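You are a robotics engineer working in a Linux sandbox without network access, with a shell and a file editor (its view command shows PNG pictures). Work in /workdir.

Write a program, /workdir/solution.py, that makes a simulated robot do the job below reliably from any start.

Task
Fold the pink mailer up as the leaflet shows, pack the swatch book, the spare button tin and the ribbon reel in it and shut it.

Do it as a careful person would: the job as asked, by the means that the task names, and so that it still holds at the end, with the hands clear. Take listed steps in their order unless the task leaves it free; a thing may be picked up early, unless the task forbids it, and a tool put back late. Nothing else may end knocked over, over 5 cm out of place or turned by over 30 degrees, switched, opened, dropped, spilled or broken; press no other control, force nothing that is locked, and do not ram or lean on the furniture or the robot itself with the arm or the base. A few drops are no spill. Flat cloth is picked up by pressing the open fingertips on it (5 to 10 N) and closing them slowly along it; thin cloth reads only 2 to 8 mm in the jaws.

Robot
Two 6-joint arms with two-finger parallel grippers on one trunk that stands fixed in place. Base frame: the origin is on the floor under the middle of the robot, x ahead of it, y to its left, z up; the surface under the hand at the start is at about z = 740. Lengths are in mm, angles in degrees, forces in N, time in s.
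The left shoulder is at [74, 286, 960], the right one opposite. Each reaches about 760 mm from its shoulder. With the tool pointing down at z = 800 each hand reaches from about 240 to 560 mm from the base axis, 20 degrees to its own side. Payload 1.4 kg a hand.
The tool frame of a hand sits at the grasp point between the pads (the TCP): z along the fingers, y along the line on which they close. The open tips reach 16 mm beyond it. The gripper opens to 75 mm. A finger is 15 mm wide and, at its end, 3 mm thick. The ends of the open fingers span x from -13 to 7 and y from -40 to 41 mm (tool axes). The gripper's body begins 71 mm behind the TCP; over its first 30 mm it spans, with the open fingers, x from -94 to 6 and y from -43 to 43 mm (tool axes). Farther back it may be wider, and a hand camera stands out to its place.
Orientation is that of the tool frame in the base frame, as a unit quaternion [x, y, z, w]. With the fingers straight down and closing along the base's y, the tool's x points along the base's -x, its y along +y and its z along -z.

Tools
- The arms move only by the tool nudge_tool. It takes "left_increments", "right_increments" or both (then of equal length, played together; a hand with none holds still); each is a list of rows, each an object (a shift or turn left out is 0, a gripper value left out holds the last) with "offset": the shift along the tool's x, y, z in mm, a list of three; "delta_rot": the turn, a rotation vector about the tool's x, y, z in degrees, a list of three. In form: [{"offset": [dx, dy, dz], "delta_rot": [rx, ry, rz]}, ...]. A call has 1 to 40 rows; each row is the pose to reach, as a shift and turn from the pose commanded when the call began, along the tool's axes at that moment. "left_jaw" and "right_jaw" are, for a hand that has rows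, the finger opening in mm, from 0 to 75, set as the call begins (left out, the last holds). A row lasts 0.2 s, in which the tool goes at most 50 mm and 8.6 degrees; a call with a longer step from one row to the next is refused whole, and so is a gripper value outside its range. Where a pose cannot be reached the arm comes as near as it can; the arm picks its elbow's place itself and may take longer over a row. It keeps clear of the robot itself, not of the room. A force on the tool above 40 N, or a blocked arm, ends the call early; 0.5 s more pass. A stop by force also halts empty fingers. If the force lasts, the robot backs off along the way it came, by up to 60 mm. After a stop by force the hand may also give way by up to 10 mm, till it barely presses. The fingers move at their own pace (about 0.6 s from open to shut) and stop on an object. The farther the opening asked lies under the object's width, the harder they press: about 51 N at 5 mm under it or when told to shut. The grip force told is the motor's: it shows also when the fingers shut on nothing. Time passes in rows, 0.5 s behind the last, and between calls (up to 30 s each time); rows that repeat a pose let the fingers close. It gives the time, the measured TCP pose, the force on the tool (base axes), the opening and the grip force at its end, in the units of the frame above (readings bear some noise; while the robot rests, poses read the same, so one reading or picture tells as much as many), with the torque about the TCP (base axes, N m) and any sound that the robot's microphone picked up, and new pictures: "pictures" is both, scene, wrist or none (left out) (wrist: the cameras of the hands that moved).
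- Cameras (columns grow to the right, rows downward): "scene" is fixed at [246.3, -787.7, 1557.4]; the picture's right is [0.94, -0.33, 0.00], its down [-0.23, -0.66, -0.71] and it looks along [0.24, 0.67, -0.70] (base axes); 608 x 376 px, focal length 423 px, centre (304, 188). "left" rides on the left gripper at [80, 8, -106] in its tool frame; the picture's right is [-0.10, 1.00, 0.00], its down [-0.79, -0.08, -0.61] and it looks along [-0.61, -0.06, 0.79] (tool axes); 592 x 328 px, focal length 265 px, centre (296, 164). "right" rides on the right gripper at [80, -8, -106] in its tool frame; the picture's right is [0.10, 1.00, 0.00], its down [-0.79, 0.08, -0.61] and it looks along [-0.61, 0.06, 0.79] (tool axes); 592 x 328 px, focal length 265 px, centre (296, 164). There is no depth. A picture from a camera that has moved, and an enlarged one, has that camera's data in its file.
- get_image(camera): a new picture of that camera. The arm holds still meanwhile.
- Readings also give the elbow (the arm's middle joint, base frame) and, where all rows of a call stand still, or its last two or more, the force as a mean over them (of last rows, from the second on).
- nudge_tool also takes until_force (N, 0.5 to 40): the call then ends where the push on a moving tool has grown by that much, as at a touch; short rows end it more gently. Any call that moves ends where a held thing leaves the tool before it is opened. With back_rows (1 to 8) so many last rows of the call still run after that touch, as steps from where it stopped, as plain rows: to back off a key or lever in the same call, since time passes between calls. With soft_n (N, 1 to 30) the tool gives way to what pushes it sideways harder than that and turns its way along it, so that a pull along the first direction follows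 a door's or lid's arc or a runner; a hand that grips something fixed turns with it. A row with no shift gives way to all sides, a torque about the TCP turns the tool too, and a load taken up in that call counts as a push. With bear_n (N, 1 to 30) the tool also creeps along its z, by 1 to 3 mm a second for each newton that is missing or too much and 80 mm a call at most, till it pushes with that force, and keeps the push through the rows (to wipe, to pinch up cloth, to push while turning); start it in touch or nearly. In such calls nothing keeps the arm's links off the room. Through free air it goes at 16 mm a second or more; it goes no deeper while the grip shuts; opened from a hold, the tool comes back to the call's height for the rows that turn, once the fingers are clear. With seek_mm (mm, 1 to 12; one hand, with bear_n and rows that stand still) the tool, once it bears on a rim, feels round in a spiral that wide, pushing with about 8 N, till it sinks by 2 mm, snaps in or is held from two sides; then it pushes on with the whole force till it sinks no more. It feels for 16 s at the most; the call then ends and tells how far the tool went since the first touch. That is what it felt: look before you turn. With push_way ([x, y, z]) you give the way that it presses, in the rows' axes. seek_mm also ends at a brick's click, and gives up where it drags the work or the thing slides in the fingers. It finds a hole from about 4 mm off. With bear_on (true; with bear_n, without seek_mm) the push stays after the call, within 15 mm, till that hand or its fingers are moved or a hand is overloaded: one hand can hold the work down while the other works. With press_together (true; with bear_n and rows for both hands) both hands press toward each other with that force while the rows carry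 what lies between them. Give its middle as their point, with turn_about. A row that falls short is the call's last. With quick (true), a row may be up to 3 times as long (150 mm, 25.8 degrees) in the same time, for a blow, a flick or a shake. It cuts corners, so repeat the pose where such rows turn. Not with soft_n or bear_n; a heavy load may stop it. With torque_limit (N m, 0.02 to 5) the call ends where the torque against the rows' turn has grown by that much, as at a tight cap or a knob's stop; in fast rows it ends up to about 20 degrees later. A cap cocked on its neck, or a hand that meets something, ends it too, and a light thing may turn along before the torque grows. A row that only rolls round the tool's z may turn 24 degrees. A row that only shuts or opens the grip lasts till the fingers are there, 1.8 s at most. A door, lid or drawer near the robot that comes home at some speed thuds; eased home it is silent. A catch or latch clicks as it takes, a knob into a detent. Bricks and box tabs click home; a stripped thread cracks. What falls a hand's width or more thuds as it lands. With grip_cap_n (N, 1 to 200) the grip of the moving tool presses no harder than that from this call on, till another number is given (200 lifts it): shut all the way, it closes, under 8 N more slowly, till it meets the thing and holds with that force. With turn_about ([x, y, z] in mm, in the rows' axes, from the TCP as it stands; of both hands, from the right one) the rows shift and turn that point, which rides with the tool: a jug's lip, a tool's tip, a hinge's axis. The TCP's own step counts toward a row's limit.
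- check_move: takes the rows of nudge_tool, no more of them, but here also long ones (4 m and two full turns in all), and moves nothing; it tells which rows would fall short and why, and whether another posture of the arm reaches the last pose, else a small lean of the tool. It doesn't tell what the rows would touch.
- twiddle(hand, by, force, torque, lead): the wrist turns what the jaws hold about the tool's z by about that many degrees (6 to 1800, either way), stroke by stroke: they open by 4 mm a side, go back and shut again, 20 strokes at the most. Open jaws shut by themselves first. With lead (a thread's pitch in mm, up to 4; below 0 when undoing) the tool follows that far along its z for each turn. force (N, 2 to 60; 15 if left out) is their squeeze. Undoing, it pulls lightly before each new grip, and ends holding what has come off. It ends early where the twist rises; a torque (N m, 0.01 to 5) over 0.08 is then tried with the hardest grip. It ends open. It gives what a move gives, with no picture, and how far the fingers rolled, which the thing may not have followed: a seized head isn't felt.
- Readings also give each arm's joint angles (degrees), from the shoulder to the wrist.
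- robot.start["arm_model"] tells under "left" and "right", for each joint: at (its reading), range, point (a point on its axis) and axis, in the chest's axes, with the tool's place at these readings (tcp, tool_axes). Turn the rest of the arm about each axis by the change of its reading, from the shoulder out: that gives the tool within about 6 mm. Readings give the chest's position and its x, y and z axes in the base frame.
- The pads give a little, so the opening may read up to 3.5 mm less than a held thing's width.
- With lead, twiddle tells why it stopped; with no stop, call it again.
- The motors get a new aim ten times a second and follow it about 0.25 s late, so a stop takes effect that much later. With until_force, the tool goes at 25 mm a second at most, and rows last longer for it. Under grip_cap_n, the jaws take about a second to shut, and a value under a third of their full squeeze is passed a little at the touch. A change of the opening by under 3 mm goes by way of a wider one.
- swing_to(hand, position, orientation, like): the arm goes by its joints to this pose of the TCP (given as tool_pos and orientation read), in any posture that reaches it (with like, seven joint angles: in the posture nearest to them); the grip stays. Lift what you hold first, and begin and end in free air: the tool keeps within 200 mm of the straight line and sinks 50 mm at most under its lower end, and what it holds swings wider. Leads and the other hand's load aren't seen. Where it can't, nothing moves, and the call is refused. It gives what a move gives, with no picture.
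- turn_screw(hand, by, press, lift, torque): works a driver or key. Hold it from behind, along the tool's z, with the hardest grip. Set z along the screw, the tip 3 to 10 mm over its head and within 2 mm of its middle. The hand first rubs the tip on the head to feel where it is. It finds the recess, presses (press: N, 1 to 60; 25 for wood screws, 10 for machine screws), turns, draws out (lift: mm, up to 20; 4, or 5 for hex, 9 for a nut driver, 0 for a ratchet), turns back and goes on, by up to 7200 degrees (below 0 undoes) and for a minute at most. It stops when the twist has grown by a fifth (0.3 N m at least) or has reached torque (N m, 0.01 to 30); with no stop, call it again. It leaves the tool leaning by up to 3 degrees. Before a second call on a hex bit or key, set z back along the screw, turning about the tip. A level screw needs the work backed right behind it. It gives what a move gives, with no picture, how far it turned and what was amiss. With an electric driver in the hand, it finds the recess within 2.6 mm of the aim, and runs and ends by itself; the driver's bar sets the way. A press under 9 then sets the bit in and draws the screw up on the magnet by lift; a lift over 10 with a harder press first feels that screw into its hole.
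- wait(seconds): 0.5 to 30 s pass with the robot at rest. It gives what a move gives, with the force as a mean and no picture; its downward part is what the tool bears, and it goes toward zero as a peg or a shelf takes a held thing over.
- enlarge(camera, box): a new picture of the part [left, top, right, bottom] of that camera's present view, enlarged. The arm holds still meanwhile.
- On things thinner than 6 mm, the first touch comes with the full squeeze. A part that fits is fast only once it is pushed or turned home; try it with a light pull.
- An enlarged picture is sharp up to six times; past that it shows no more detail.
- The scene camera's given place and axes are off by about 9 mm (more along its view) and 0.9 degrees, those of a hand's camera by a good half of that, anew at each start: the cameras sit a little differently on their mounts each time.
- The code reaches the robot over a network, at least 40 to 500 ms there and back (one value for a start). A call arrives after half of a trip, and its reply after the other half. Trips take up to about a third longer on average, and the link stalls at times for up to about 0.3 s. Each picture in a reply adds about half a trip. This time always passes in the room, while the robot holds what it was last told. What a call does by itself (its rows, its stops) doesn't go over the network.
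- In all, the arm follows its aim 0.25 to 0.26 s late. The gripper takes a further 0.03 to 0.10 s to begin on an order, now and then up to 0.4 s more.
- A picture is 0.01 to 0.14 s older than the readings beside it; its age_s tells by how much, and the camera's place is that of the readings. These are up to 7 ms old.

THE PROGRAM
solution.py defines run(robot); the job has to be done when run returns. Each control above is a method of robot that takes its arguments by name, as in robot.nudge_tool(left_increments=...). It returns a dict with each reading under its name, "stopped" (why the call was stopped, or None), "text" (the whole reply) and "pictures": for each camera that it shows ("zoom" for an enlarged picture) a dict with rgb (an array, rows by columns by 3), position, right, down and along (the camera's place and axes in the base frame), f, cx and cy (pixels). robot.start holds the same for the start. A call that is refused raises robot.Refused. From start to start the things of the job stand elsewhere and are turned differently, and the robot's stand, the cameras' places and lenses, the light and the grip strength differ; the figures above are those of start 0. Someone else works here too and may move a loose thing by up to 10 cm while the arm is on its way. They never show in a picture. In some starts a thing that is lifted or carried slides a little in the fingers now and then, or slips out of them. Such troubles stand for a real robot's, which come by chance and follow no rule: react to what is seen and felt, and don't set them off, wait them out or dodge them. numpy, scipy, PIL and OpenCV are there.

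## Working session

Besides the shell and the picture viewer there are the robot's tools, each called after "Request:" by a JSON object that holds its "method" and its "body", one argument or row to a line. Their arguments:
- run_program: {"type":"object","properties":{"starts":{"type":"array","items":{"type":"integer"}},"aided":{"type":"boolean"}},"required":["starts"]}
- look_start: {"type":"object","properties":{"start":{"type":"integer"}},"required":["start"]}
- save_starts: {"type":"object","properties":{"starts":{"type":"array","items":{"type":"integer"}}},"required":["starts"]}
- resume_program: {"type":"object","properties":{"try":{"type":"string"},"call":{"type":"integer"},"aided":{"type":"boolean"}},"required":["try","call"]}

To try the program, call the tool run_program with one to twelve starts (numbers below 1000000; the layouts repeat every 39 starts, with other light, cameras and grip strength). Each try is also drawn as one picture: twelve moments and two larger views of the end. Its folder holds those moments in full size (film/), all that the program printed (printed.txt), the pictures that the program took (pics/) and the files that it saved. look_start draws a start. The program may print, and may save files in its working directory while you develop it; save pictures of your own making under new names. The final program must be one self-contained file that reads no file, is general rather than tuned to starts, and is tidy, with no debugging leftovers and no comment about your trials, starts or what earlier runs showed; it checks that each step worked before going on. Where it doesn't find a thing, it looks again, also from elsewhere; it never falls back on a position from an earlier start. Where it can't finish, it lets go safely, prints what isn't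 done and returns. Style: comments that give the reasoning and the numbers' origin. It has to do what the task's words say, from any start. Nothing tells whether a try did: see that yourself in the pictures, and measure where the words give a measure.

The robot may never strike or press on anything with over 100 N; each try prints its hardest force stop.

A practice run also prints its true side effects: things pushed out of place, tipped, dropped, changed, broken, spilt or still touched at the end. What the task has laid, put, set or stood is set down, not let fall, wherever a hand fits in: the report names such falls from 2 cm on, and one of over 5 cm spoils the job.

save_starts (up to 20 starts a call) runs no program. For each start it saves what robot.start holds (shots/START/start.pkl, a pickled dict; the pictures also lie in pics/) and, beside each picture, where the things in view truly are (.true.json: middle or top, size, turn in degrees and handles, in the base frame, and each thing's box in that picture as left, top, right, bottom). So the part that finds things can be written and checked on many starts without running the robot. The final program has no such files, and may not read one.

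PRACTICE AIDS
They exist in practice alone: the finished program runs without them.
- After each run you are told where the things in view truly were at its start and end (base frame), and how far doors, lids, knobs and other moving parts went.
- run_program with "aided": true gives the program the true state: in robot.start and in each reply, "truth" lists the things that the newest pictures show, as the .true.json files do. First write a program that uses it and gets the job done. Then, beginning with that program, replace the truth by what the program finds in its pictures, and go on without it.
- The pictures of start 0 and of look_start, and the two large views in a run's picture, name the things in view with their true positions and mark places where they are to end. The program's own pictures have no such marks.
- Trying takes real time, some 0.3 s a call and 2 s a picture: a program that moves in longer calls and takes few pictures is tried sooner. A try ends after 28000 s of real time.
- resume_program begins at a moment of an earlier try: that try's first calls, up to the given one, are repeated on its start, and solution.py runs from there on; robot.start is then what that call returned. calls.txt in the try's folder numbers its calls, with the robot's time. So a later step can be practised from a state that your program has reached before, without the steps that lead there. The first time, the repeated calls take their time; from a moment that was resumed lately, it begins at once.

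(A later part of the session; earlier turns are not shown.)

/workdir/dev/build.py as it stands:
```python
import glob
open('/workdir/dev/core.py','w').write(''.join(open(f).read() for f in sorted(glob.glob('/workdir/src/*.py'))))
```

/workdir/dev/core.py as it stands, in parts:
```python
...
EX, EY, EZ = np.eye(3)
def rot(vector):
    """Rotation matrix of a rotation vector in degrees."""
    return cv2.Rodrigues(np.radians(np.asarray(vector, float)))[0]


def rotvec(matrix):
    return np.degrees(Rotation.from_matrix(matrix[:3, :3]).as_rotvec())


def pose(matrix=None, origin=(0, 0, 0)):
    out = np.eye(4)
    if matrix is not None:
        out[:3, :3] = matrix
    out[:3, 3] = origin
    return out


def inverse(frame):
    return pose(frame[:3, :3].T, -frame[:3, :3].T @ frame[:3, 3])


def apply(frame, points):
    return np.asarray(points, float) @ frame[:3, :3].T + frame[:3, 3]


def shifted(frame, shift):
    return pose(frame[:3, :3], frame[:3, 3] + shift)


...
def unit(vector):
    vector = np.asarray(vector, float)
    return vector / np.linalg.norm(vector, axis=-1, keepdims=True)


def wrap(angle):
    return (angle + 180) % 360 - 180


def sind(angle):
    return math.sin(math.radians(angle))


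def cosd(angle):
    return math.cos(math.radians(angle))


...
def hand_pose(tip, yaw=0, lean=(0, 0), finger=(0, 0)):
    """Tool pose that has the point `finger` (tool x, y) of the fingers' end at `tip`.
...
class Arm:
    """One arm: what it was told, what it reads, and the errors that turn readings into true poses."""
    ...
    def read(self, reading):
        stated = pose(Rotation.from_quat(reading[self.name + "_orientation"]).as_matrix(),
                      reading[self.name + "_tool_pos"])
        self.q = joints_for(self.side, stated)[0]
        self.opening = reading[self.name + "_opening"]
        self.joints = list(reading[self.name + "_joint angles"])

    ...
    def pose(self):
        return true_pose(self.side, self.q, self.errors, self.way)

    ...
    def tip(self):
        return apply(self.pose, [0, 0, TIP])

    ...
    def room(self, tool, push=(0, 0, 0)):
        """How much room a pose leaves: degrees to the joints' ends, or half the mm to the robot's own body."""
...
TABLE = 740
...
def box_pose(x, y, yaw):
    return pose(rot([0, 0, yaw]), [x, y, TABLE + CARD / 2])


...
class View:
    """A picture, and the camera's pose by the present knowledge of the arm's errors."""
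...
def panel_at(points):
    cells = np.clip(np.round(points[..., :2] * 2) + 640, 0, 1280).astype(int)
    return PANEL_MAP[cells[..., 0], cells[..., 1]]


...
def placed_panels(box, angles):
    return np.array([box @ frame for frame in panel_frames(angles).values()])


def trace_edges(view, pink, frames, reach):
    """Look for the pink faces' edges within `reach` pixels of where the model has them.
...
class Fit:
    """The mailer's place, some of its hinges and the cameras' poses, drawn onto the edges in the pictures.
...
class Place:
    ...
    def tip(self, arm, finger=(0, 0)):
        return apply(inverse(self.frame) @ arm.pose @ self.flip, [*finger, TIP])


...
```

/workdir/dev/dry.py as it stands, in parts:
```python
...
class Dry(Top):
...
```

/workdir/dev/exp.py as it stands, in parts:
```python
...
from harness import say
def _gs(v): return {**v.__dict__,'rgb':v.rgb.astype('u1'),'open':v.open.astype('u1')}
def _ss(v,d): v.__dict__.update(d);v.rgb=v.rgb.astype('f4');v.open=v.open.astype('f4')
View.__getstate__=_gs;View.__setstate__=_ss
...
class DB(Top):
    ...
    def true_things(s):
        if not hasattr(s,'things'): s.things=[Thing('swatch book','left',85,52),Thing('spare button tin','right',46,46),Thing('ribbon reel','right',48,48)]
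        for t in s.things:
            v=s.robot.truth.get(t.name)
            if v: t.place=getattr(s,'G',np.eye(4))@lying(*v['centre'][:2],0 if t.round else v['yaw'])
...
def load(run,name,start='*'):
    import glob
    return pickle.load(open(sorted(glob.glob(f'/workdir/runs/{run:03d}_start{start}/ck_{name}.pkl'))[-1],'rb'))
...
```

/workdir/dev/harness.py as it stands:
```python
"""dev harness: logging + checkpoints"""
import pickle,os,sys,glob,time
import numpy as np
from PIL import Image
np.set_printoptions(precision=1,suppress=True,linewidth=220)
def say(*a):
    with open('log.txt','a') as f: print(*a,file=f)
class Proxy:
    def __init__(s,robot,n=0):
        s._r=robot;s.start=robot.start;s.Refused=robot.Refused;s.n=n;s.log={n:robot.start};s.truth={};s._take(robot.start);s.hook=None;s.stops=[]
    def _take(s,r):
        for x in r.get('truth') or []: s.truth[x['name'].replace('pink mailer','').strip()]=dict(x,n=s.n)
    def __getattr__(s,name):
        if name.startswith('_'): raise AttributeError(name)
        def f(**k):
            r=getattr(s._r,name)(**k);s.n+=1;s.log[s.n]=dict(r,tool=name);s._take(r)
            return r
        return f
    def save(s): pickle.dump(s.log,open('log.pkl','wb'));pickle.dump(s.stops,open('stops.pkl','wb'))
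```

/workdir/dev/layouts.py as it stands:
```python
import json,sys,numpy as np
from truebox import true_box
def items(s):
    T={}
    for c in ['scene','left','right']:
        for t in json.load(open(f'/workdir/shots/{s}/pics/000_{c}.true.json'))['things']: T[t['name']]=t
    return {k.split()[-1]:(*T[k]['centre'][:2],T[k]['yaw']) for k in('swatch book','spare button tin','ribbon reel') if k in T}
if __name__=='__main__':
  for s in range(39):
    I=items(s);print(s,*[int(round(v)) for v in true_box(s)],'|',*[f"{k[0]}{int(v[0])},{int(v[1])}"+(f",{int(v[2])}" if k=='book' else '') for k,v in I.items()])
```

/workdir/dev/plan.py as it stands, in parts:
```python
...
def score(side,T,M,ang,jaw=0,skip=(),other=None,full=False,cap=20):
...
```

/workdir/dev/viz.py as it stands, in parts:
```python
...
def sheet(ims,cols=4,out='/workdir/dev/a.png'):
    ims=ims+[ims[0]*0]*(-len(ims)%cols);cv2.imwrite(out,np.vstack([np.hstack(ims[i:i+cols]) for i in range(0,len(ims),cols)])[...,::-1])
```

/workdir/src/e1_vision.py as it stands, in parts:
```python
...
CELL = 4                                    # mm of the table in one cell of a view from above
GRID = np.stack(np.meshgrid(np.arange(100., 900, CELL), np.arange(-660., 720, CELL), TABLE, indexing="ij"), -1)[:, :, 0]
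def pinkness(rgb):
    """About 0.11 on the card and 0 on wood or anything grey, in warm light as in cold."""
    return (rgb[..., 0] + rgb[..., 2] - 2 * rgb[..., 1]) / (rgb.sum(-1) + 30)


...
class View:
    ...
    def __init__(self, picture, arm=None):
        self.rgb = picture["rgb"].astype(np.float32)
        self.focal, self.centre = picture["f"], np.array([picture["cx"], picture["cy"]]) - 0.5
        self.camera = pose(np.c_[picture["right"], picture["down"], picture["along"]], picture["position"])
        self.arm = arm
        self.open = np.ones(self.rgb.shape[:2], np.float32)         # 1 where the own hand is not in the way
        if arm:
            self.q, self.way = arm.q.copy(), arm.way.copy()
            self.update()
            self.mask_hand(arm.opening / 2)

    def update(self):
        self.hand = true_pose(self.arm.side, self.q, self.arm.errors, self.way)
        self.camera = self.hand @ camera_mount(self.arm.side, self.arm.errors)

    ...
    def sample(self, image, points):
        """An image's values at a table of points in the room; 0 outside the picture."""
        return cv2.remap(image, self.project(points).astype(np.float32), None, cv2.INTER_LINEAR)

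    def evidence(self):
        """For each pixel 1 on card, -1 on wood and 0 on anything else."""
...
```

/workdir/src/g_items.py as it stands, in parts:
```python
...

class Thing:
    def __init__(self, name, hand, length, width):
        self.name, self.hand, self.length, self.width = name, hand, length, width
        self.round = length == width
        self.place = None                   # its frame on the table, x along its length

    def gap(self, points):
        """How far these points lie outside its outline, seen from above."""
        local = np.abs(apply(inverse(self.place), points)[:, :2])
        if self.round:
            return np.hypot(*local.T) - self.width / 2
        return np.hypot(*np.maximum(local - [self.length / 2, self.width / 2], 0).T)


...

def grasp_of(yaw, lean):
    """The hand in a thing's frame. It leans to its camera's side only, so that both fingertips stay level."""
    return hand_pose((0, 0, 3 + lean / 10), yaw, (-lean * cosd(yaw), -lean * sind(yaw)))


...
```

View /workdir/dev/a.png

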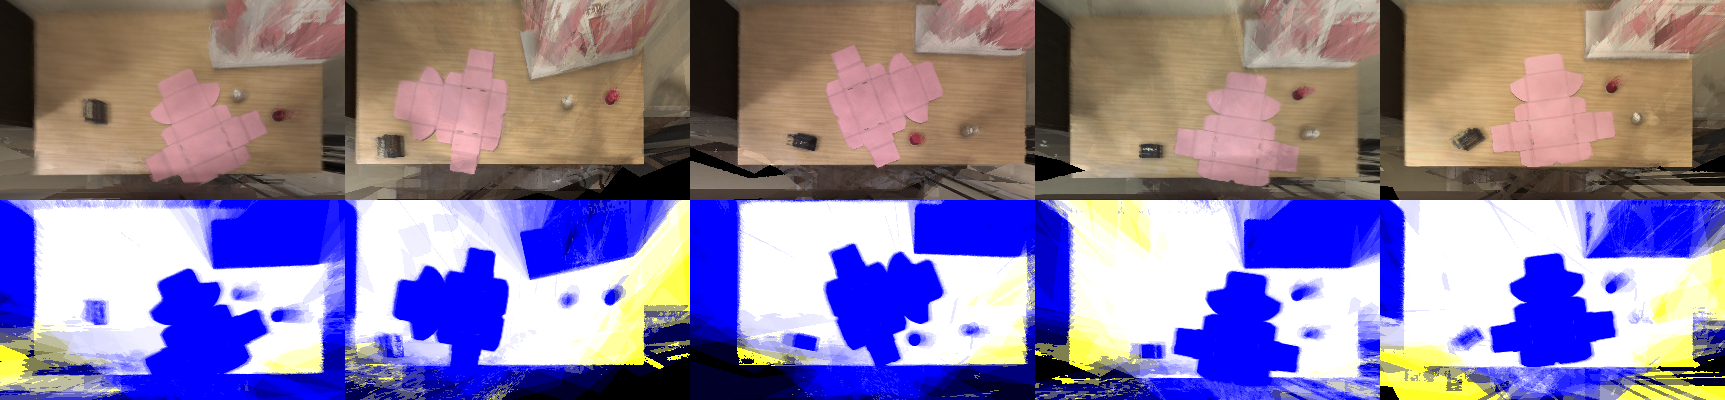

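```bash
cd /workdir; cat > src/e3_things.py <<'E'


# ---------------------------------------------------------------- finding the table and the three things

THICKNESS = 16                              # of all three things


def lying(x, y, yaw=0):
    return pose(rot([0, 0, yaw]), [x, y, TABLE])


def ramp(value, low, high):
    return np.clip((value - low) / (high - low), 0, 1).astype(np.float32)


def classify(view):
    """For each pixel how much it looks like table, dark, red and pale, judged against the table's own colour."""
    if view.classes is None:
        zone = GRID[30:130, 45:285]
        wood = view.sample(view.evidence(), zone) < -0.9
        usual = np.median(view.sample(view.rgb, zone)[wood], axis=0) if wood.sum() > 50 else np.array([175, 140, 100])
        red, green, blue = np.log((view.rgb + 8) / (usual + 8)).transpose(2, 0, 1)
        card = ramp(pinkness(view.rgb), 0.03, 0.06) * ramp(red - green, 0.8, 0.6)
        table = ramp(red - green, -0.12, -0.07) * ramp(np.abs(blue - green), 0.28, 0.18)
        view.classes = {"table": np.maximum(table, card) * ramp(green, -0.9, -0.7),
                        "dark": ramp(red, -0.75, -1.1) * ramp(red - green, 0.6, 0.3),
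                        "red": ramp(red - green, 0.45, 0.8),
                        "pale": ramp(blue - red, 0.12, 0.3) * ramp(green, -0.4, -0.15) * (1 - card)}
    return view.classes


def from_above(views, kind, grid, heights=(0,)):
    """The share of the views in which each cell looks like this at all these heights, and whether any shows it."""
    total, count = 0, 0
    for view in views:
        shown = np.min([view.sample(view.open, grid + height * EZ) for height in heights], axis=0) > 0.99
        # A view from straight above counts most: it is the sharpest and has the least in the way.
        weight = shown * unit(view.camera[:3, 3] - grid)[..., 2] ** 3
        total += weight * np.min([view.sample(classify(view)[kind], grid + height * EZ) for height in heights], axis=0)
        count += weight
    return (total / np.maximum(count, 1e-6)).astype(np.float32), count > 0


class Thing:
    def __init__(self, name, colour, length, width):
        self.name, self.colour, self.length, self.width = name, colour, length, width
        self.round = length == width
        # The tin's side mirrors the table, so only its top tells.
        self.heights = (THICKNESS,) if colour == "pale" else (0, THICKNESS)
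        self.place = None                   # its frame on the table, x along its length

    def gap(self, points, place=None):
        """How far these points lie outside its outline, seen from above; inside it is below 0."""
        local = np.abs(apply(inverse(self.place if place is None else place), points)[..., :2])
        if self.round:
            return np.linalg.norm(local, axis=-1) - self.width / 2
        beyond = local - [self.length / 2, self.width / 2]
        return np.linalg.norm(np.maximum(beyond, 0), axis=-1) + np.minimum(beyond.max(-1), 0)

    def match(self, views, grid, yaws, rim):
        """Its best place on this grid, by its colour inside the outline and none in a rim round it, and a score."""
        cell = grid[1, 0, 0] - grid[0, 0, 0]
        colour, _ = from_above(views, self.colour, grid, self.heights)
        lettering = np.ones((int(5 / cell) * 2 + 1,) * 2, np.uint8)
        colour = cv2.morphologyEx(colour, cv2.MORPH_CLOSE, lettering)
        size = int((math.hypot(self.length, self.width) / 2 + rim) / cell) + 1
        patch = np.stack(np.mgrid[-size:size + 1, -size:size + 1, :1], -1)[:, :, 0] * cell
        best = -1, None
        for yaw in (0,) if self.round else yaws:
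            gap = self.gap(patch, lying(0, 0, yaw))
            inside = ramp(gap, cell / 2, -cell / 2)
            around = ramp(gap, rim + cell / 2, rim - cell / 2) - inside
            scores = cv2.matchTemplate(np.pad(colour, size), inside / inside.sum() - around / around.sum(), cv2.TM_CCORR)
            _, score, _, (column, row) = cv2.minMaxLoc(scores)
            if score > best[0]:
                near = scores > score - 0.02
                near &= np.linalg.norm(grid - grid[row, column], axis=-1) < 10
                best = score, lying(*grid[near].mean(0)[:2], yaw)
        return best[1], best[0]

    def search(self, views):
        return self.match(views, GRID[:150], range(0, 180, 10), 20)

    def refine(self, views, near, reach=25):
        span = np.arange(-reach - 65., reach + 66)
        grid = np.stack(np.meshgrid(span + near[0, 3], span + near[1, 3], near[2, 3], indexing="ij"), -1)[:, :, 0]
        return self.match(views, grid, rotvec(near)[2] + np.arange(-16, 17, 2), 8)


def make_things():
    return [Thing("swatch book", "dark", 85, 52), Thing("ribbon reel", "red", 48, 48),
            Thing("spare button tin", "pale", 46, 46)]


def free_table(views, things):
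    """For each cell of GRID how many mm it lies inside the free table (outside: below 0); the things count as free."""
    share, shown = from_above(views, "table", GRID)
    table = (cv2.blur(share, (3, 3)) > 0.45) & shown
    for thing in things:
        table |= thing.gap(GRID) < 14
    table = cv2.morphologyEx(table.astype(np.uint8), cv2.MORPH_CLOSE, np.ones((5, 5), np.uint8))
    table = cv2.morphologyEx(table, cv2.MORPH_OPEN, np.ones((9, 9), np.uint8))
    return CELL * (cv2.distanceTransform(table, cv2.DIST_L2, 5) - cv2.distanceTransform(1 - table, cv2.DIST_L2, 5))
E
python3 - <<'E'
p='/workdir/src/e1_vision.py';s=open(p).read()
s=s.replace("        self.arm = arm\n","        self.arm, self.classes = arm, None\n");open(p,'w').write(s)
p='/workdir/src/g_items.py';s=open(p).read()
a=s.index("class Thing");b=s.index("def grasp_of");s=s[:a]+s[b:];open(p,'w').write(s)
p='/workdir/dev/exp.py';s=open(p).read()
s=s.replace("return {**v.__dict__,'rgb'","return {**v.__dict__,'classes':None,'rgb'").replace("def _ss(v,d): v.__dict__.update(d);","def _ss(v,d): v.classes=None;v.__dict__.update(d);")
s=s.replace("s.things=[Thing('swatch book','left',85,52),Thing('spare button tin','right',46,46),Thing('ribbon reel','right',48,48)]","s.things=make_things()")
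open(p,'w').write(s)
E
python3 dev/build.py; cd dev; cat > t2.py <<'E'
from exp import *
from viz import sheet
import time
np.set_printoptions(precision=1,suppress=True,linewidth=220)
ims=[];i2=[]
for s in (0,8,10,29,33):
    n,B,tr=load(65,'cal',s);T=make_things();t0=time.time();o=''
    for t in T:
        p,sc=t.search(B.views);p2,sc2=t.refine(B.views,p);t.place=p2;v=tr[t.name];g=B.G@lying(*v['centre'][:2],v['yaw'])
        o+=f' | {sc:.2f} {sc2:.2f} {(p-g)[:2,3]} {(p2-g)[:2,3]} {wrap(2*rotvec(inverse(g)@p2)[2])/2*(not t.round):.0f}'
    f=free_table(B.views,T);print(s,o,round(time.time()-t0,1))
    ims.append((np.dstack([from_above(B.views,t.colour,GRID,t.heights)[0] for t in (T[1],T[2],T[0])])*255).astype('u1')[::-1,::-1])
    i2.append((np.dstack([f>0,from_above(B.views,'table',GRID)[0],f>0])*255).astype('u1')[::-1,::-1])
sheet(ims+i2,5)
E
python3 t2.py
```

```text
0  | 0.56 0.46 [-102.7 -936.2] [-104.8 -985.3] 89 | 0.21 0.23 [4.3 2.3] [4.1 2.2] -0 | 0.86 0.85 [-2.3  2.8] [-1.3  2.3] 0 2.7
8  | 0.70 0.51 [343.7 184.6] [295.  249.5] -5 | 0.30 0.34 [5.5 2.8] [4.1 3.7] -0 | 0.83 0.84 [3.  4.8] [1.7 3.8] -0 2.3
10  | 0.69 0.76 [ 1.3 -2.7] [ 1.1 -2.3] -0 | 0.34 0.36 [4.3 2.6] [3.3 1.3] -0 | 0.79 0.83 [1.8 2.3] [1.1 2.3] -0 2.1
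29  | 0.55 0.40 [  15.1 -869.8] [  33.2 -919. ] -0 | 0.14 0.16 [2.8 1.1] [1.9 1.2] 0 | 0.86 0.86 [-0.3  1.6] [0.2 2.1] 0 2.6
33  | 0.73 0.75 [-161.  -964.5] [-159.5 -916.3] -35 | 0.22 0.23 [2.3 1.9] [2.1 1.9] 0 | 0.87 0.89 [-0.6  1.6] [0.9 3.1] -0 2.6
```

View /workdir/dev/a.png

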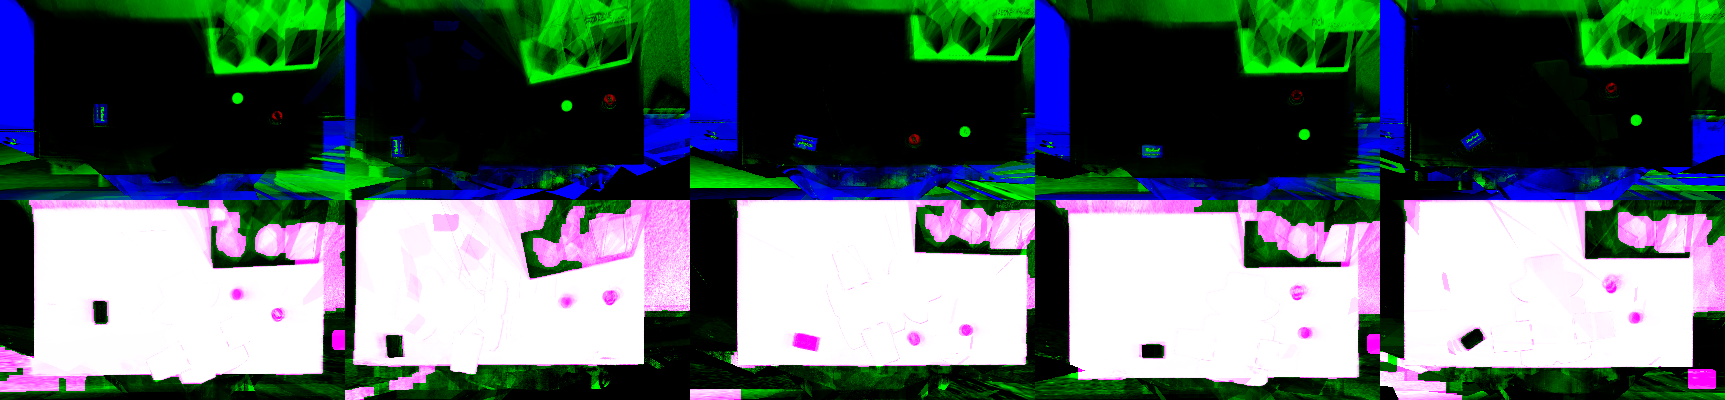

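```bash
cd /workdir/dev; cat > t2.py <<'E'
from exp import *
np.set_printoptions(precision=2,suppress=True,linewidth=220)
R={}
for s in (0,8,10,29,33):
    n,B,tr=load(65,'cal',s);T=make_things()
    for v in B.views:
        zone = GRID[30:130, 45:285];wood = v.sample(v.evidence(), zone) < -0.9
        if wood.sum()<50: continue
        L=np.log((v.rgb+8)/(np.median(v.sample(v.rgb, zone)[wood], axis=0)+8)).astype('f4');F=np.dstack([L[...,0],L[...,1],L[...,0]-L[...,1],L[...,2]-L[...,1]])
        P={t.name:B.G@lying(*tr[t.name]['centre'][:2],tr[t.name]['yaw'])@pose(None,(0,0,16)) for t in T};P['card']=B.box;P['wood']=lying(400,-480)
        for k,p in P.items():
            g=apply(p,np.stack(np.mgrid[-14:15:2,-14:15:2,:1],-1)[:,:,0])
            if v.sample(v.open,g).min()>.99: R.setdefault(k,[]).append(np.median(v.sample(F,g).reshape(-1,4),0))
for k,r in R.items(): print(k,len(r),'r,g,r-g,b-g',*np.percentile(r,[5,50,95],axis=0).T)
# lens test
for s in(8,33):
  n,B,tr=load(65,'cal',s)
  for a in B.arms.values():
    V=[v for v in B.views[8:] if v.arm is a];o=[]
    for fs,k1 in((1,0),(.98,0),(1.02,0),(1,-.01),(1,.01)):
        def project(self,points):
            l=apply(inverse(self.camera),points);u=l[...,:2]/np.maximum(l[...,2:],1)
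            return np.where(l[...,2:]>1,u*(1+k1*(u*u).sum(-1,keepdims=True))*self.focal*fs+self.centre,-99)
        View.project=project;e=[]
        for v in V:
            f=Fit([v],B.box,{},{"box": (1e-3, 1e-3), "camera": (4, 25)},(10,6,4,3,3,3));c=v.camera;v.camera=f.cameras[0]
            i,p,ac,off,fo=trace_edges(v,pinkness(v.rgb),placed_panels(f.box,{}),3);v.camera=c;e+=list(off[fo])
        e=np.array(e);o.append(f'{fs},{k1}: {np.mean(np.minimum(abs(e),1)):.3f} m{np.median(e):.2f}')
    print(s,a.name,*o,sep=' | ')
E
python3 t2.py
```

```text
swatch book 33 r,g,r-g,b-g [-1.25 -0.77 -0.42] [-1.15 -0.63 -0.31] [-0.14 -0.12 -0.09] [0.14 0.22 0.27]
ribbon reel 51 r,g,r-g,b-g [-0.33 -0.11  0.  ] [-1.02 -0.76 -0.35] [0.27 0.63 0.79] [0.19 0.37 0.5 ]
card 89 r,g,r-g,b-g [0.13 0.26 0.37] [-0.    0.14  0.27] [0.08 0.12 0.14] [0.29 0.32 0.33]
spare button tin 50 r,g,r-g,b-g [0.04 0.27 0.35] [0.16 0.4  0.51] [-0.17 -0.13 -0.11] [0.16 0.19 0.21]
wood 33 r,g,r-g,b-g [-0.61 -0.2   0.  ] [-0.59 -0.23 -0.01] [0.   0.03 0.04] [-0.04 -0.02  0.02]
8 | left | 1,0: 0.287 m0.05 | 0.98,0: 0.328 m0.06 | 1.02,0: 0.302 m0.04 | 1,-0.01: 0.305 m0.06 | 1,0.01: 0.289 m0.04
8 | right | 1,0: 0.342 m0.07 | 0.98,0: 0.369 m0.08 | 1.02,0: 0.341 m0.06 | 1,-0.01: 0.350 m0.07 | 1,0.01: 0.342 m0.07
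33 | left | 1,0: 0.322 m0.07 | 0.98,0: 0.343 m0.08 | 1.02,0: 0.354 m0.08 | 1,-0.01: 0.335 m0.07 | 1,0.01: 0.334 m0.06
33 | right | 1,0: 0.323 m0.08 | 0.98,0: 0.354 m0.08 | 1.02,0: 0.327 m0.07 | 1,-0.01: 0.331 m0.09 | 1,0.01: 0.328 m0.07
```

```bash
cd /workdir; python3 - <<'E'
p='/workdir/src/e3_things.py';s=open(p).read()
s=s.replace("ramp(red - green, 0.8, 0.6)","ramp(red - green, 0.42, 0.28)")
s=s.replace('''"dark": ramp(red, -0.75, -1.1) * ramp(red - green, 0.6, 0.3),''','''"dark": np.maximum(ramp(red, -1.1, -1.5), ramp(red, -0.4, -0.7) * ramp(blue - red, 0.08, 0.2))
                        * ramp(red - green, 0.42, 0.28),''')
s=s.replace('"red": ramp(red - green, 0.45, 0.8)','"red": ramp(red - green, 0.28, 0.42)').replace("ramp(blue - red, 0.12, 0.3)","ramp(blue - red, 0.1, 0.25)")
s=s.replace('''    def match(self, views, grid, yaws, rim):
        """Its best place on this grid, by its colour inside the outline and none in a rim round it, and a score."""''','''    def match(self, views, grid, yaws, rim, alone):
        """Its best place on this grid and a score: its colour inside the outline, and none in a rim round it.

        With `alone` the rim has to be table.
        """''')
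s=s.replace('''        size = int((math.hypot''','''        other = 1 - from_above(views, "table", grid)[0] if alone else colour
        size = int((math.hypot''')
s=s.replace('''            scores = cv2.matchTemplate(np.pad(colour, size), inside / inside.sum() - around / around.sum(), cv2.TM_CCORR)
''','''            scores = (cv2.filter2D(colour, -1, inside / inside.sum()) - cv2.filter2D(other, -1, around / around.sum()))
''').replace("range(0, 180, 10), 20)","range(0, 180, 10), 24, True)").replace("np.arange(-16, 17, 2), 8)","np.arange(-16, 17, 2), 8, False)")
s=s.replace("(cv2.filter2D(colour, -1, inside / inside.sum()) - cv2.filter2D(other, -1, around / around.sum()))","cv2.filter2D(colour, -1, inside / inside.sum()) - cv2.filter2D(other, -1, around / around.sum())")
s=s.replace('''    table = cv2.morphologyEx(table, cv2.MORPH_OPEN, np.ones((9, 9), np.uint8))
''','''    table = cv2.morphologyEx(table, cv2.MORPH_OPEN, np.ones((9, 9), np.uint8))
    labels = cv2.connectedComponents(table, connectivity=4)[1]
    table = (labels == np.bincount(labels[table > 0]).argmax()).astype(np.uint8)
''')
open(p,'w').write(s)
E
python3 dev/build.py; cd dev; cat > t2.py <<'E'
from exp import *
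from viz import sheet
import time
np.set_printoptions(precision=1,suppress=True,linewidth=220)
ims=[];i2=[]
for s in (0,8,10,29,33):
    n,B,tr=load(65,'cal',s);T=make_things();t0=time.time();o=''
    for t in T:
        p,sc=t.search(B.views);p2,sc2=t.refine(B.views,p);t.place=p2;v=tr[t.name];g=B.G@lying(*v['centre'][:2],v['yaw'])
        o+=f' | {sc:.2f} {sc2:.2f} {(p-g)[:2,3]} {(p2-g)[:2,3]} {wrap(2*rotvec(inverse(g)@p2)[2])/2*(not t.round):.0f}'
    f=free_table(B.views,T);print(s,o,round(time.time()-t0,1))
    ims.append((np.dstack([from_above(B.views,t.colour,GRID,t.heights)[0] for t in (T[1],T[2],T[0])])*255).astype('u1')[::-1,::-1])
    i2.append((np.dstack([f>0,from_above(B.views,'table',GRID)[0],f>0])*255).astype('u1')[::-1,::-1])
sheet(ims+i2,5)
# all start pictures, uncalibrated, single hand view
import json
from layouts import items
o=[]
for s in range(39):
    S=pickle.load(open(f'/workdir/shots/{s}/start.pkl','rb'));I=items(s)
    for t in make_things():
        h='left' if t.colour=='dark' else 'right';v=View(S['pictures'][h],Arm(h,S));k=t.name.split()[-1]
        if k not in I: continue
        g=apply(lying(*I[k]),np.stack(np.mgrid[-60:61:10,-60:61:10,:1],-1)[:,:,0]);vis=v.sample(v.open,g).mean()
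        p,sc=t.search([v]);d=np.hypot(*(p[:2,3]-I[k][:2]));o.append((s,k,vis,sc,d))
print('seen & wrong/weak',[(s,k,round(sc,2),int(d)) for s,k,vis,sc,d in o if vis>.95 and (d>70 or sc<.45)],sum(x[2]>.95 for x in o))
print('false high',[(s,k,round(sc,2),int(d)) for s,k,vis,sc,d in o if d>70 and sc>.2])
E
python3 t2.py
```

```text
0  | 0.45 0.28 [  58.8 -936.8] [  29.5 -933.6] -89 | 0.32 0.48 [4.8 1.8] [2.9 2.1] -0 | 0.77 0.87 [-0.3  2.8] [-1.3  2.3] 0 3.4
8  | 0.44 0.23 [189.  207.3] [168.7 207.3] 79 | 0.43 0.63 [4.8 3.5] [4.1 3.4] -0 | 0.77 0.87 [3.  4.8] [1.7 3.8] -0 3.3
10  | 0.61 0.81 [ 1.3 -2.7] [ 0.8 -2.7] -0 | 0.50 0.64 [3.  1.3] [2.9 1.6] -0 | 0.91 0.40 [321.8 180.3] [305.9  91.9] -0 3.3
29  | 0.45 0.59 [ 1.8 -3.1] [ 0.8 -2.6] -0 | 0.26 0.45 [0.8 1.1] [1.9 0.9] 0 | 0.81 0.88 [-0.3  1.6] [0.2 2.1] 0 3.1
33  | 0.57 0.78 [0.4 0.1] [-0.3 -1.1] -1 | 0.37 0.55 [0.8 3.4] [2.  2.1] 0 | 0.79 0.90 [1.4 1.6] [0.9 3.1] -0 2.9
seen & wrong/weak [(0, 'book', 0.4, 8), (1, 'book', 0.28, 297), (4, 'reel', 0.39, 17), (10, 'tin', 0.86, 346), (13, 'book', 0.4, 26), (15, 'reel', 0.43, 8), (19, 'reel', 0.21, 32), (21, 'reel', 0.42, 4), (37, 'reel', 0.43, 7)] 31
false high [(1, 'book', 0.28, 297), (4, 'book', 0.29, 384), (5, 'tin', 0.64, 269), (7, 'tin', 0.79, 311), (8, 'book', 0.34, 416), (8, 'tin', 0.66, 193), (9, 'tin', 0.62, 262), (10, 'tin', 0.86, 346), (11, 'book', 0.33, 323), (12, 'tin', 0.94, 322), (13, 'tin', 0.85, 395), (15, 'tin', 0.62, 99), (16, 'book', 0.31, 325), (16, 'tin', 0.61, 178), (18, 'tin', 0.55, 441), (20, 'tin', 0.52, 364), (21, 'tin', 0.73, 380), (22, 'book', 0.33, 427), (22, 'tin', 0.6, 232), (23, 'tin', 0.84, 462), (25, 'book', 0.53, 530), (25, 'tin', 0.5, 378), (26, 'tin', 0.91, 429), (28, 'book', 0.31, 425), (29, 'tin', 0.58, 333), (32, 'tin', 0.61, 197),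 (35, 'book', 0.42, 312), (35, 'tin', 0.94, 197), (37, 'tin', 0.61, 284)]
```

View /workdir/dev/a.png

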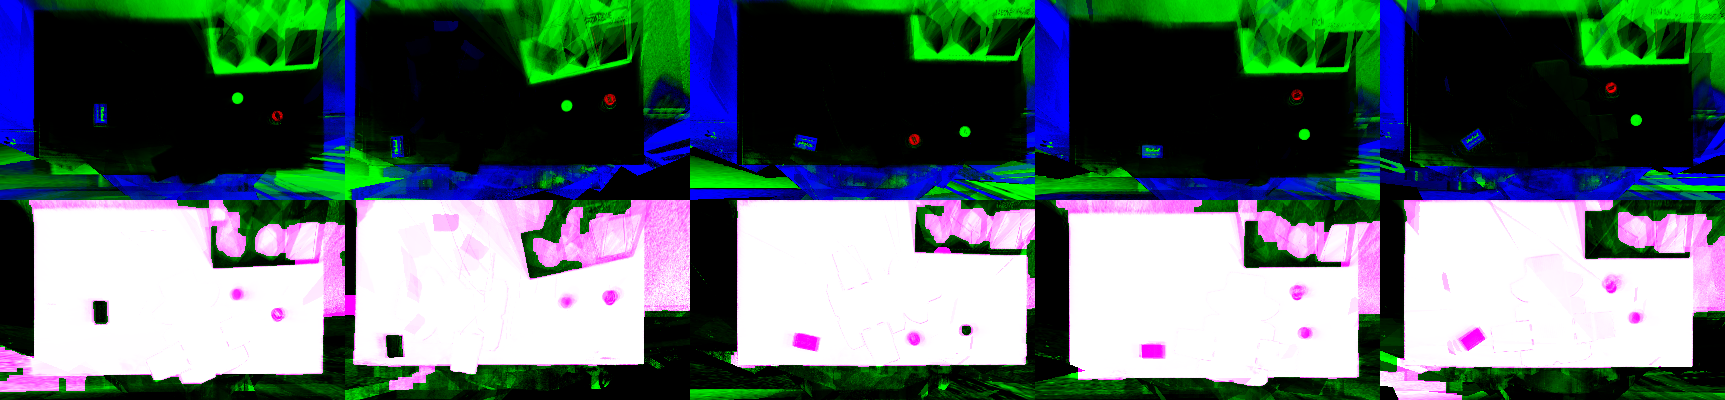

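```bash
cd /workdir; python3 - <<'E'
p='/workdir/src/e3_things.py';s=open(p).read()
a=s.index("def classify");
s=s[:a]+'''def disc(radius):
    return cv2.getStructuringElement(cv2.MORPH_ELLIPSE, (2 * round(radius) + 1,) * 2)


def classify(view):
    """For each pixel how much it looks like wood, dark, red and pale, judged against the table's own colour."""
    if view.classes is None:
        zone = GRID[30:130, 45:285]
        wood = view.sample(view.evidence(), zone) < -0.9
        usual = np.median(view.sample(view.rgb, zone)[wood], axis=0) if wood.sum() > 50 else np.array([175, 140, 100])
        red, green, blue = np.log((view.rgb + 8) / (usual + 8)).transpose(2, 0, 1)
        # Against the wood, red - green and blue - green are 0.12 and 0.32 on the card, 0.6 and 0.4 on the reel,
        # -0.13 and 0.2 on the tin and on the book. Shadows leave both near 0.
        reddish, grey = ramp(red - green, 0.25, 0.42), ramp(blue - red, 0.1, 0.25)
        view.classes = {
            "wood": ramp(red - green, -0.12, -0.07) * ramp(np.abs(blue - green), 0.2, 0.14) * ramp(green, -0.9, -0.7),
            "dark": np.maximum(ramp(red, -1.1, -1.5), ramp(red, -0.4, -0.7) * grey) * (1 - reddish),
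            "red": reddish,
            "pale": grey * ramp(green, -0.4, -0.15) * ramp(pinkness(view.rgb), 0.06, 0.03)}
    return view.classes


def from_above(views, kind, grid):
    """For each point of a level grid the share of the views in which it looks like this."""
    total, count = 0, 1e-6
    for view in views:
        # A view from straight above counts most: it is the sharpest and has the least in the way.
        weight = (view.sample(view.open, grid) > 0.99) * unit(view.camera[:3, 3] - grid)[..., 2] ** 3
        total += weight * view.sample(classify(view)[kind], grid)
        count += weight
    return (total / count).astype(np.float32)


def free_table(views, box):
    """For each cell of GRID how many mm it lies inside the table's free part (outside: below 0).

    The flat blank and anything as small as the three things count as free.
    """
    table = (cv2.blur(from_above(views, "wood", GRID), (3, 3)) > 0.5).astype(np.uint8)
    table = cv2.morphologyEx(table, cv2.MORPH_OPEN, disc(1)) | (panel_at(apply(inverse(box), GRID)) > 0)
    table = cv2.morphologyEx(cv2.morphologyEx(table, cv2.MORPH_CLOSE, disc(9)), cv2.MORPH_OPEN, disc(5))
    labels = cv2.connectedComponents(table, connectivity=4)[1]
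    table = (labels == np.bincount(labels[table > 0]).argmax()).astype(np.uint8)
    return CELL * (cv2.distanceTransform(table, cv2.DIST_L2, 5) - cv2.distanceTransform(1 - table, cv2.DIST_L2, 5))


def look_up(table, points):
    """A map on GRID at these points."""
    cells = np.clip(np.round((points[..., :2] - GRID[0, 0, :2]) / CELL), 0, np.array(table.shape) - 1).astype(int)
    return table[cells[..., 0], cells[..., 1]]


class Thing:
    def __init__(self, name, colour, length, width):
        self.name, self.colour, self.length, self.width = name, colour, length, width
        self.round = length == width
        self.place = None                   # its frame on the table, x along its length

    def gap(self, points, place=None):
        """How far these points lie outside its outline, seen from above; inside it is below 0."""
        local = np.abs(apply(inverse(self.place if place is None else place), points)[..., :2])
        if self.round:
            return np.linalg.norm(local, axis=-1) - self.width / 2
        beyond = local - [self.length / 2, self.width / 2]
        return np.linalg.norm(np.maximum(beyond, 0), axis=-1) + np.minimum(beyond.max(-1), 0)

    def match(self, views, grid, allowed, yaws, rim):
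        """Its best place on this grid and a score up to 1: its colour inside the outline, none in a rim round it."""
        cell = grid[1, 0, 0] - grid[0, 0, 0]
        # Where both its top and its foot fall on its colour is where it stands; the tin's side mirrors the table.
        # Closing fills in the lettering.
        colour = np.min([cv2.morphologyEx(from_above(views, self.colour, grid + height * EZ), cv2.MORPH_CLOSE, disc(14 / cell))
                         for height in ((THICKNESS,) if self.colour == "pale" else (0, THICKNESS))], axis=0)
        size = int((math.hypot(self.length, self.width) / 2 + rim) / cell) + 1
        patch = np.stack(np.mgrid[-size:size + 1, -size:size + 1, :1], -1)[:, :, 0] * cell
        best = -2, None
        for yaw in (0,) if self.round else yaws:
            gap = self.gap(patch, lying(0, 0, yaw))
            inside = ramp(gap, cell / 2, -cell / 2)
            around = ramp(gap, rim + cell / 2, rim - cell / 2) - inside
            scores = np.where(allowed, cv2.filter2D(colour, -1, inside / inside.sum() - around / around.sum()), -1)
            _, score, _, (column, row) = cv2.minMaxLoc(scores)
            if score > best[0]:
                near = (scores > score - 0.02) & (np.linalg.norm(grid - grid[row, column], axis=-1) < 10)
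                best = score, lying(*grid[near].mean(0)[:2], yaw)
        return best[1], best[0]

    def search(self, views, table):
        return self.match(views, GRID, (table > 16) & (GRID[..., 0] < 700), range(0, 180, 10), 20)

    def refine(self, views, near, reach=25):
        span = np.arange(-reach - 65., reach + 66)
        grid = np.stack(np.meshgrid(span + near[0, 3], span + near[1, 3], near[2, 3], indexing="ij"), -1)[:, :, 0]
        return self.match(views, grid, np.linalg.norm(grid - near[:3, 3], axis=-1) < reach,
                          rotvec(near)[2] + np.arange(-16, 17, 2), 8)


def make_things():
    return [Thing("swatch book", "dark", 85, 52), Thing("ribbon reel", "red", 48, 48),
            Thing("spare button tin", "pale", 46, 46)]
'''
open(p,'w').write(s)
E
python3 dev/build.py; cd dev; cat > t2.py <<'E'
from exp import *
from viz import sheet
import time
np.set_printoptions(precision=1,suppress=True,linewidth=220)
ims=[];i2=[]
for s in (0,8,10,29,33):
    n,B,tr=load(65,'cal',s);T=make_things();t0=time.time();o='';f=free_table(B.views,B.box)
    for t in T:
        p,sc=t.search(B.views,f);p2,sc2=t.refine(B.views,p);t.place=p2;v=tr[t.name];g=B.G@lying(*v['centre'][:2],v['yaw'])
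        o+=f' | {sc:.2f} {sc2:.2f} {(p2-g)[:2,3]} {wrap(2*rotvec(inverse(g)@p2)[2])/2*(not t.round):.0f} 2nd {t.search(B.views,np.where(t.gap(GRID)<50,0,f))[1]:.2f}'
    print(s,o,round(time.time()-t0,1))
    i2.append((np.dstack([f>0,from_above(B.views,'wood',GRID),f>0])*255).astype('u1')[::-1,::-1])
sheet(i2,5)
# close views
n,B,tr=load(15,'cal')
for r,calls in((35,[(64,'right'),(74,'right'),(78,'right'),(88,'left')]),(61,[(319,'left'),(329,'left'),(343,'right'),(357,'right')])):
    import glob;d=glob.glob(f'/workdir/runs/{r:03d}_*')[0];L=pickle.load(open(d+'/log.pkl','rb'));St=pickle.load(open(d+'/stops.pkl','rb'))
    for i,h in calls:
        a=B.arms[h];a.read(L[i-1]);a.way=[x for x in St if x[0]<i and x[1]==a.side][-1][5];v=View(L[i]['pictures'][h],a);tr={x['name']:x for x in L[i]['truth']}
        for t in make_things():
            if t.name in tr and np.hypot(*(a.tip[:2]-tr[t.name]['centre'][:2]))<120:
                g=lying(*tr[t.name]['centre'][:2],tr[t.name]['yaw']);p,sc=t.refine([v],shifted(g,[5,5,0]));print(r,i,t.name,round(sc,2),(inverse(a.pose)@p)[:3,3]-(inverse(a.pose)@g)[:3,3],round(wrap(2*rotvec(inverse(g)@p)[2])/2*(not t.round)))
E
python3 t2.py
```

```text
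0  | 0.70 0.68 [-1.  -2.1] 1 2nd 0.19 | 0.64 0.69 [3.2 2. ] -0 2nd 0.00 | 0.89 0.88 [-1.3  2.3] 0 2nd 0.36 4.2
8  | 0.60 0.67 [-0.5 -0.9] -1 2nd 0.11 | 0.72 0.74 [4.2 3.3] -0 2nd 0.00 | 0.87 0.87 [1.7 3.8] -0 2nd 0.37 4.9
10  | 0.83 0.80 [ 0.7 -3. ] -0 2nd 0.57 | 0.67 0.67 [2.9 1.3] -0 2nd 0.02 | 0.83 0.87 [1.  2.1] -0 2nd 0.46 4.7
29  | 0.62 0.58 [ 0.3 -1.3] -0 2nd 0.08 | 0.61 0.63 [1.9 1. ] 0 2nd 0.00 | 0.89 0.89 [0.2 2.1] 0 2nd 0.46 4.3
33  | 0.76 0.79 [-0.6 -0.9] -1 2nd 0.32 | 0.67 0.69 [2.3 2.4] 0 2nd 0.01 | 0.88 0.91 [0.9 3.1] -0 2nd 0.45 4.6Traceback (most recent call last):
  File "/workdir/dev/t2.py", line 17, in <module>
    import glob;d=glob.glob(f'/workdir/runs/{r:03d}_*')[0];L=pickle.load(open(d+'/log.pkl','rb'));St=pickle.load(open(d+'/stops.pkl','rb'))
                                                                                                                 ~~~~^^^^^^^^^^^^^^^^^^^^^
FileNotFoundError: [Errno 2] No such file or directory: '/workdir/runs/035_start16/stops.pkl'
```

View /workdir/dev/a.png

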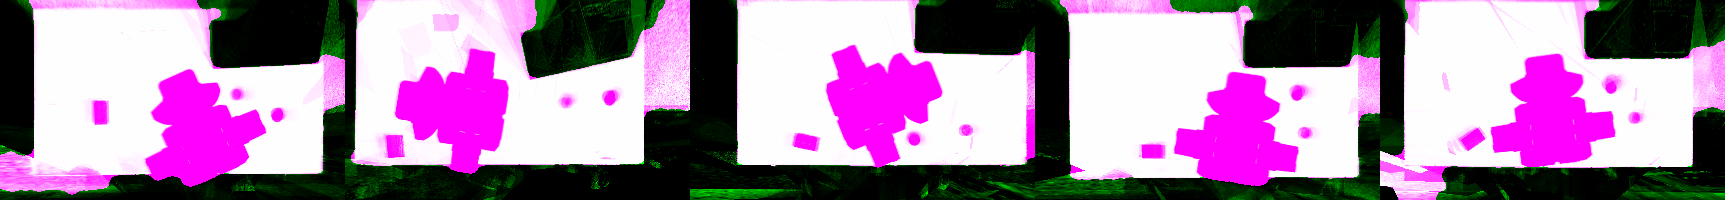

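```bash
cd /workdir; sed -i 's/(3, 3)) > 0.5).astype/(3, 3)) > 0.78).astype/; s/(table > 16)/(table > 22)/' src/e3_things.py; python3 dev/build.py; cd dev; sed -i "s/;St=pickle.load(open(d+'\/stops.pkl','rb'))//; s/a.way=\[x for x in St if x\[0\]<i and x\[1\]==a.side\]\[-1\]\[5\];/a.way=np.zeros(6);/" t2.py; python3 t2.py
```

```text
0  | 0.70 0.68 [-1.  -2.1] 1 2nd 0.02 | 0.64 0.69 [3.2 2. ] -0 2nd 0.00 | 0.89 0.88 [-1.3  2.3] 0 2nd 0.36 4.7
8  | 0.11 0.11 [ 384.2 -294.4] 49 2nd 0.11 | 0.72 0.74 [4.2 3.3] -0 2nd 0.00 | 0.87 0.87 [1.7 3.8] -0 2nd 0.23 4.6
10  | 0.83 0.80 [ 0.7 -3. ] -0 2nd 0.31 | 0.67 0.67 [2.9 1.3] -0 2nd 0.02 | 0.83 0.87 [1.  2.1] -0 2nd 0.46 4.7
29  | 0.62 0.58 [ 0.3 -1.3] -0 2nd 0.02 | 0.61 0.63 [1.9 1. ] 0 2nd 0.00 | 0.89 0.89 [0.2 2.1] 0 2nd 0.46 4.4
33  | 0.76 0.79 [-0.6 -0.9] -1 2nd 0.15 | 0.67 0.69 [2.3 2.4] 0 2nd 0.01 | 0.88 0.91 [0.9 3.1] -0 2nd 0.45 4.3
35 64 ribbon reel 0.79 [-2.4  2.4 -0. ] 0
35 64 spare button tin 0.0 [-11.    9.   -0.1] 0
35 74 spare button tin 0.85 [-1.5  2.5 -0. ] 0
35 78 spare button tin 0.94 [-1.5  1.5 -0. ] 0
35 88 swatch book 0.94 [ 1.  -0.6  0. ] 0
61 319 swatch book 0.94 [ 1.6 -1.6  0. ] 0
61 329 swatch book 0.94 [ 1.6 -1.  -0.6] 0
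61 343 ribbon reel 0.9 [-6.9  1.3  4. ] 0
61 343 spare button tin 0.58 [-9.5  2.   5.4] 0
61 357 spare button tin 0.9 [-3.8 -1.8  0.9] 0
```

View /workdir/dev/a.png

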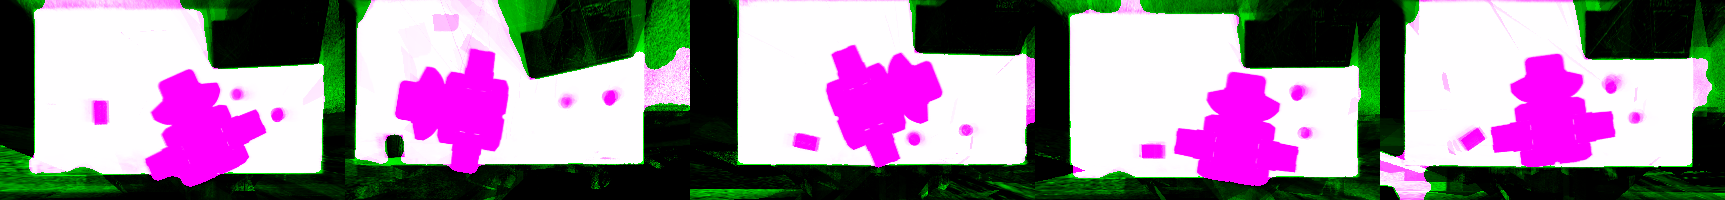

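```bash
cd /workdir; python3 - <<'E'
p='/workdir/src/e3_things.py';s=open(p).read()
s=s.replace('ramp(red - green, -0.12, -0.07) * ramp(np.abs(blue - green), 0.2, 0.14)','ramp(red - green, -0.07, -0.04) * ramp(np.abs(blue - green), 0.13, 0.08)').replace("(3, 3)) > 0.78)","(3, 3)) > 0.45)").replace("cv2.MORPH_CLOSE, disc(9))","cv2.MORPH_CLOSE, disc(11))")
open(p,'w').write(s)
E
python3 dev/build.py; cd dev; sed -i '/^# close views/,$d' t2.py; python3 t2.py; cat > t3.py <<'E'
from dry import *
D=Dry(box_pose(405,125,-10));a=D.right
for x in range(620,200,-30):
    o=''
    for y in range(300,-420,-40):
        az=np.degrees(np.arctan2(y+300,x-60));best=None
        for l in(0,10,20,30,40,-10):
            for yo in(0,-45,45,-90):
                T=hand_pose((x,y,740),az+yo,(-l*cosd(az),-l*sind(az)))
                if min(a.room(T),a.room(shifted(T,40*EZ)))>8: best=(l,yo);break
            if best: break
        o+=f'{best[0]:4d}{ {0:" ",-45:"-",45:"+",-90:"="}[best[1]]}' if best else '   . '
    print(x,o)
print('   ',*[f'{y:4d}' for y in range(300,-420,-40)])
E
python3 t3.py
```

```text
0  | 0.70 0.68 [-1.  -2.1] 1 2nd 0.02 | 0.64 0.69 [3.2 2. ] -0 2nd 0.00 | 0.89 0.88 [-1.3  2.3] 0 2nd 0.36 3.8
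8  | 0.60 0.67 [-0.5 -0.9] -1 2nd 0.45 | 0.72 0.74 [4.2 3.3] -0 2nd 0.00 | 0.87 0.87 [1.7 3.8] -0 2nd 0.37 3.7
10  | 0.83 0.80 [ 0.7 -3. ] -0 2nd 0.57 | 0.67 0.67 [2.9 1.3] -0 2nd 0.02 | 0.83 0.87 [1.  2.1] -0 2nd 0.46 4.0
29  | 0.62 0.58 [ 0.3 -1.3] -0 2nd 0.02 | 0.61 0.63 [1.9 1. ] 0 2nd 0.00 | 0.89 0.89 [0.2 2.1] 0 2nd 0.46 4.0
33  | 0.76 0.79 [-0.6 -0.9] -1 2nd 0.04 | 0.67 0.69 [2.3 2.4] 0 2nd 0.01 | 0.88 0.91 [0.9 3.1] -0 2nd 0.37 3.8
620    .    .    .    .    .   40=  40-  30=  30-  20=  20=  20-  20-  10=  10=  10=  10=  10=
590    .    .    .    .   40=  40-  30=  30-  20=  20-  10=  10=  10=  10-  10-  10-  10-  10-
560    .    .    .   40=  40-  30=  30   20=  20-  10=  10=  10    0=   0=   0=   0=   0=   0=
530    .    .    .   40=  30=  30-  20=  20   10=  10-   0=   0=   0-   0    0    0    0    0 
500    .    .   40=  30=  30-  20=  10=  10=   0=   0=   0-   0    0    0    0    0    0    0 
470    .    .   40-  30=  20=  20-  10=   0=   0=   0    0    0    0    0    0    0    0    0 
440    .   40=  30=  20=  20-  10=   0=   0=   0    0    0    0    0    0    0    0    0    0 
410    .   40-  30-  20=  10=  10-   0=   0    0    0    0    0    0    0    0    0    0    0 
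380   40=  30=  20=  20-  10=   0=   0-   0    0    0    0    0    0    0    0    0    0    0 
350   40-  30=  20=  10=  10-   0=   0    0    0    0    0    0    0    0    0    0    0    0 
320   30=  30-  20-  10=   0=   0    0    0    0    0    0    0    0    0    0    0    0    0 
290   40   30   20   10+   0=   0    0    0    0    0    0    0    0    0    0    0    0    0 
260   40   30   20   10    0+   0    0    0    0    0    0    0+   0+   0+   0+   0-   0-   0-
230    .    .    .    .    0    .  -10  -10  -10  -10  -10+   0+   0+   0+   0=   0= -10-   0-
     300  260  220  180  140  100   60   20  -20  -60 -100 -140 -180 -220 -260 -300 -340 -380
```

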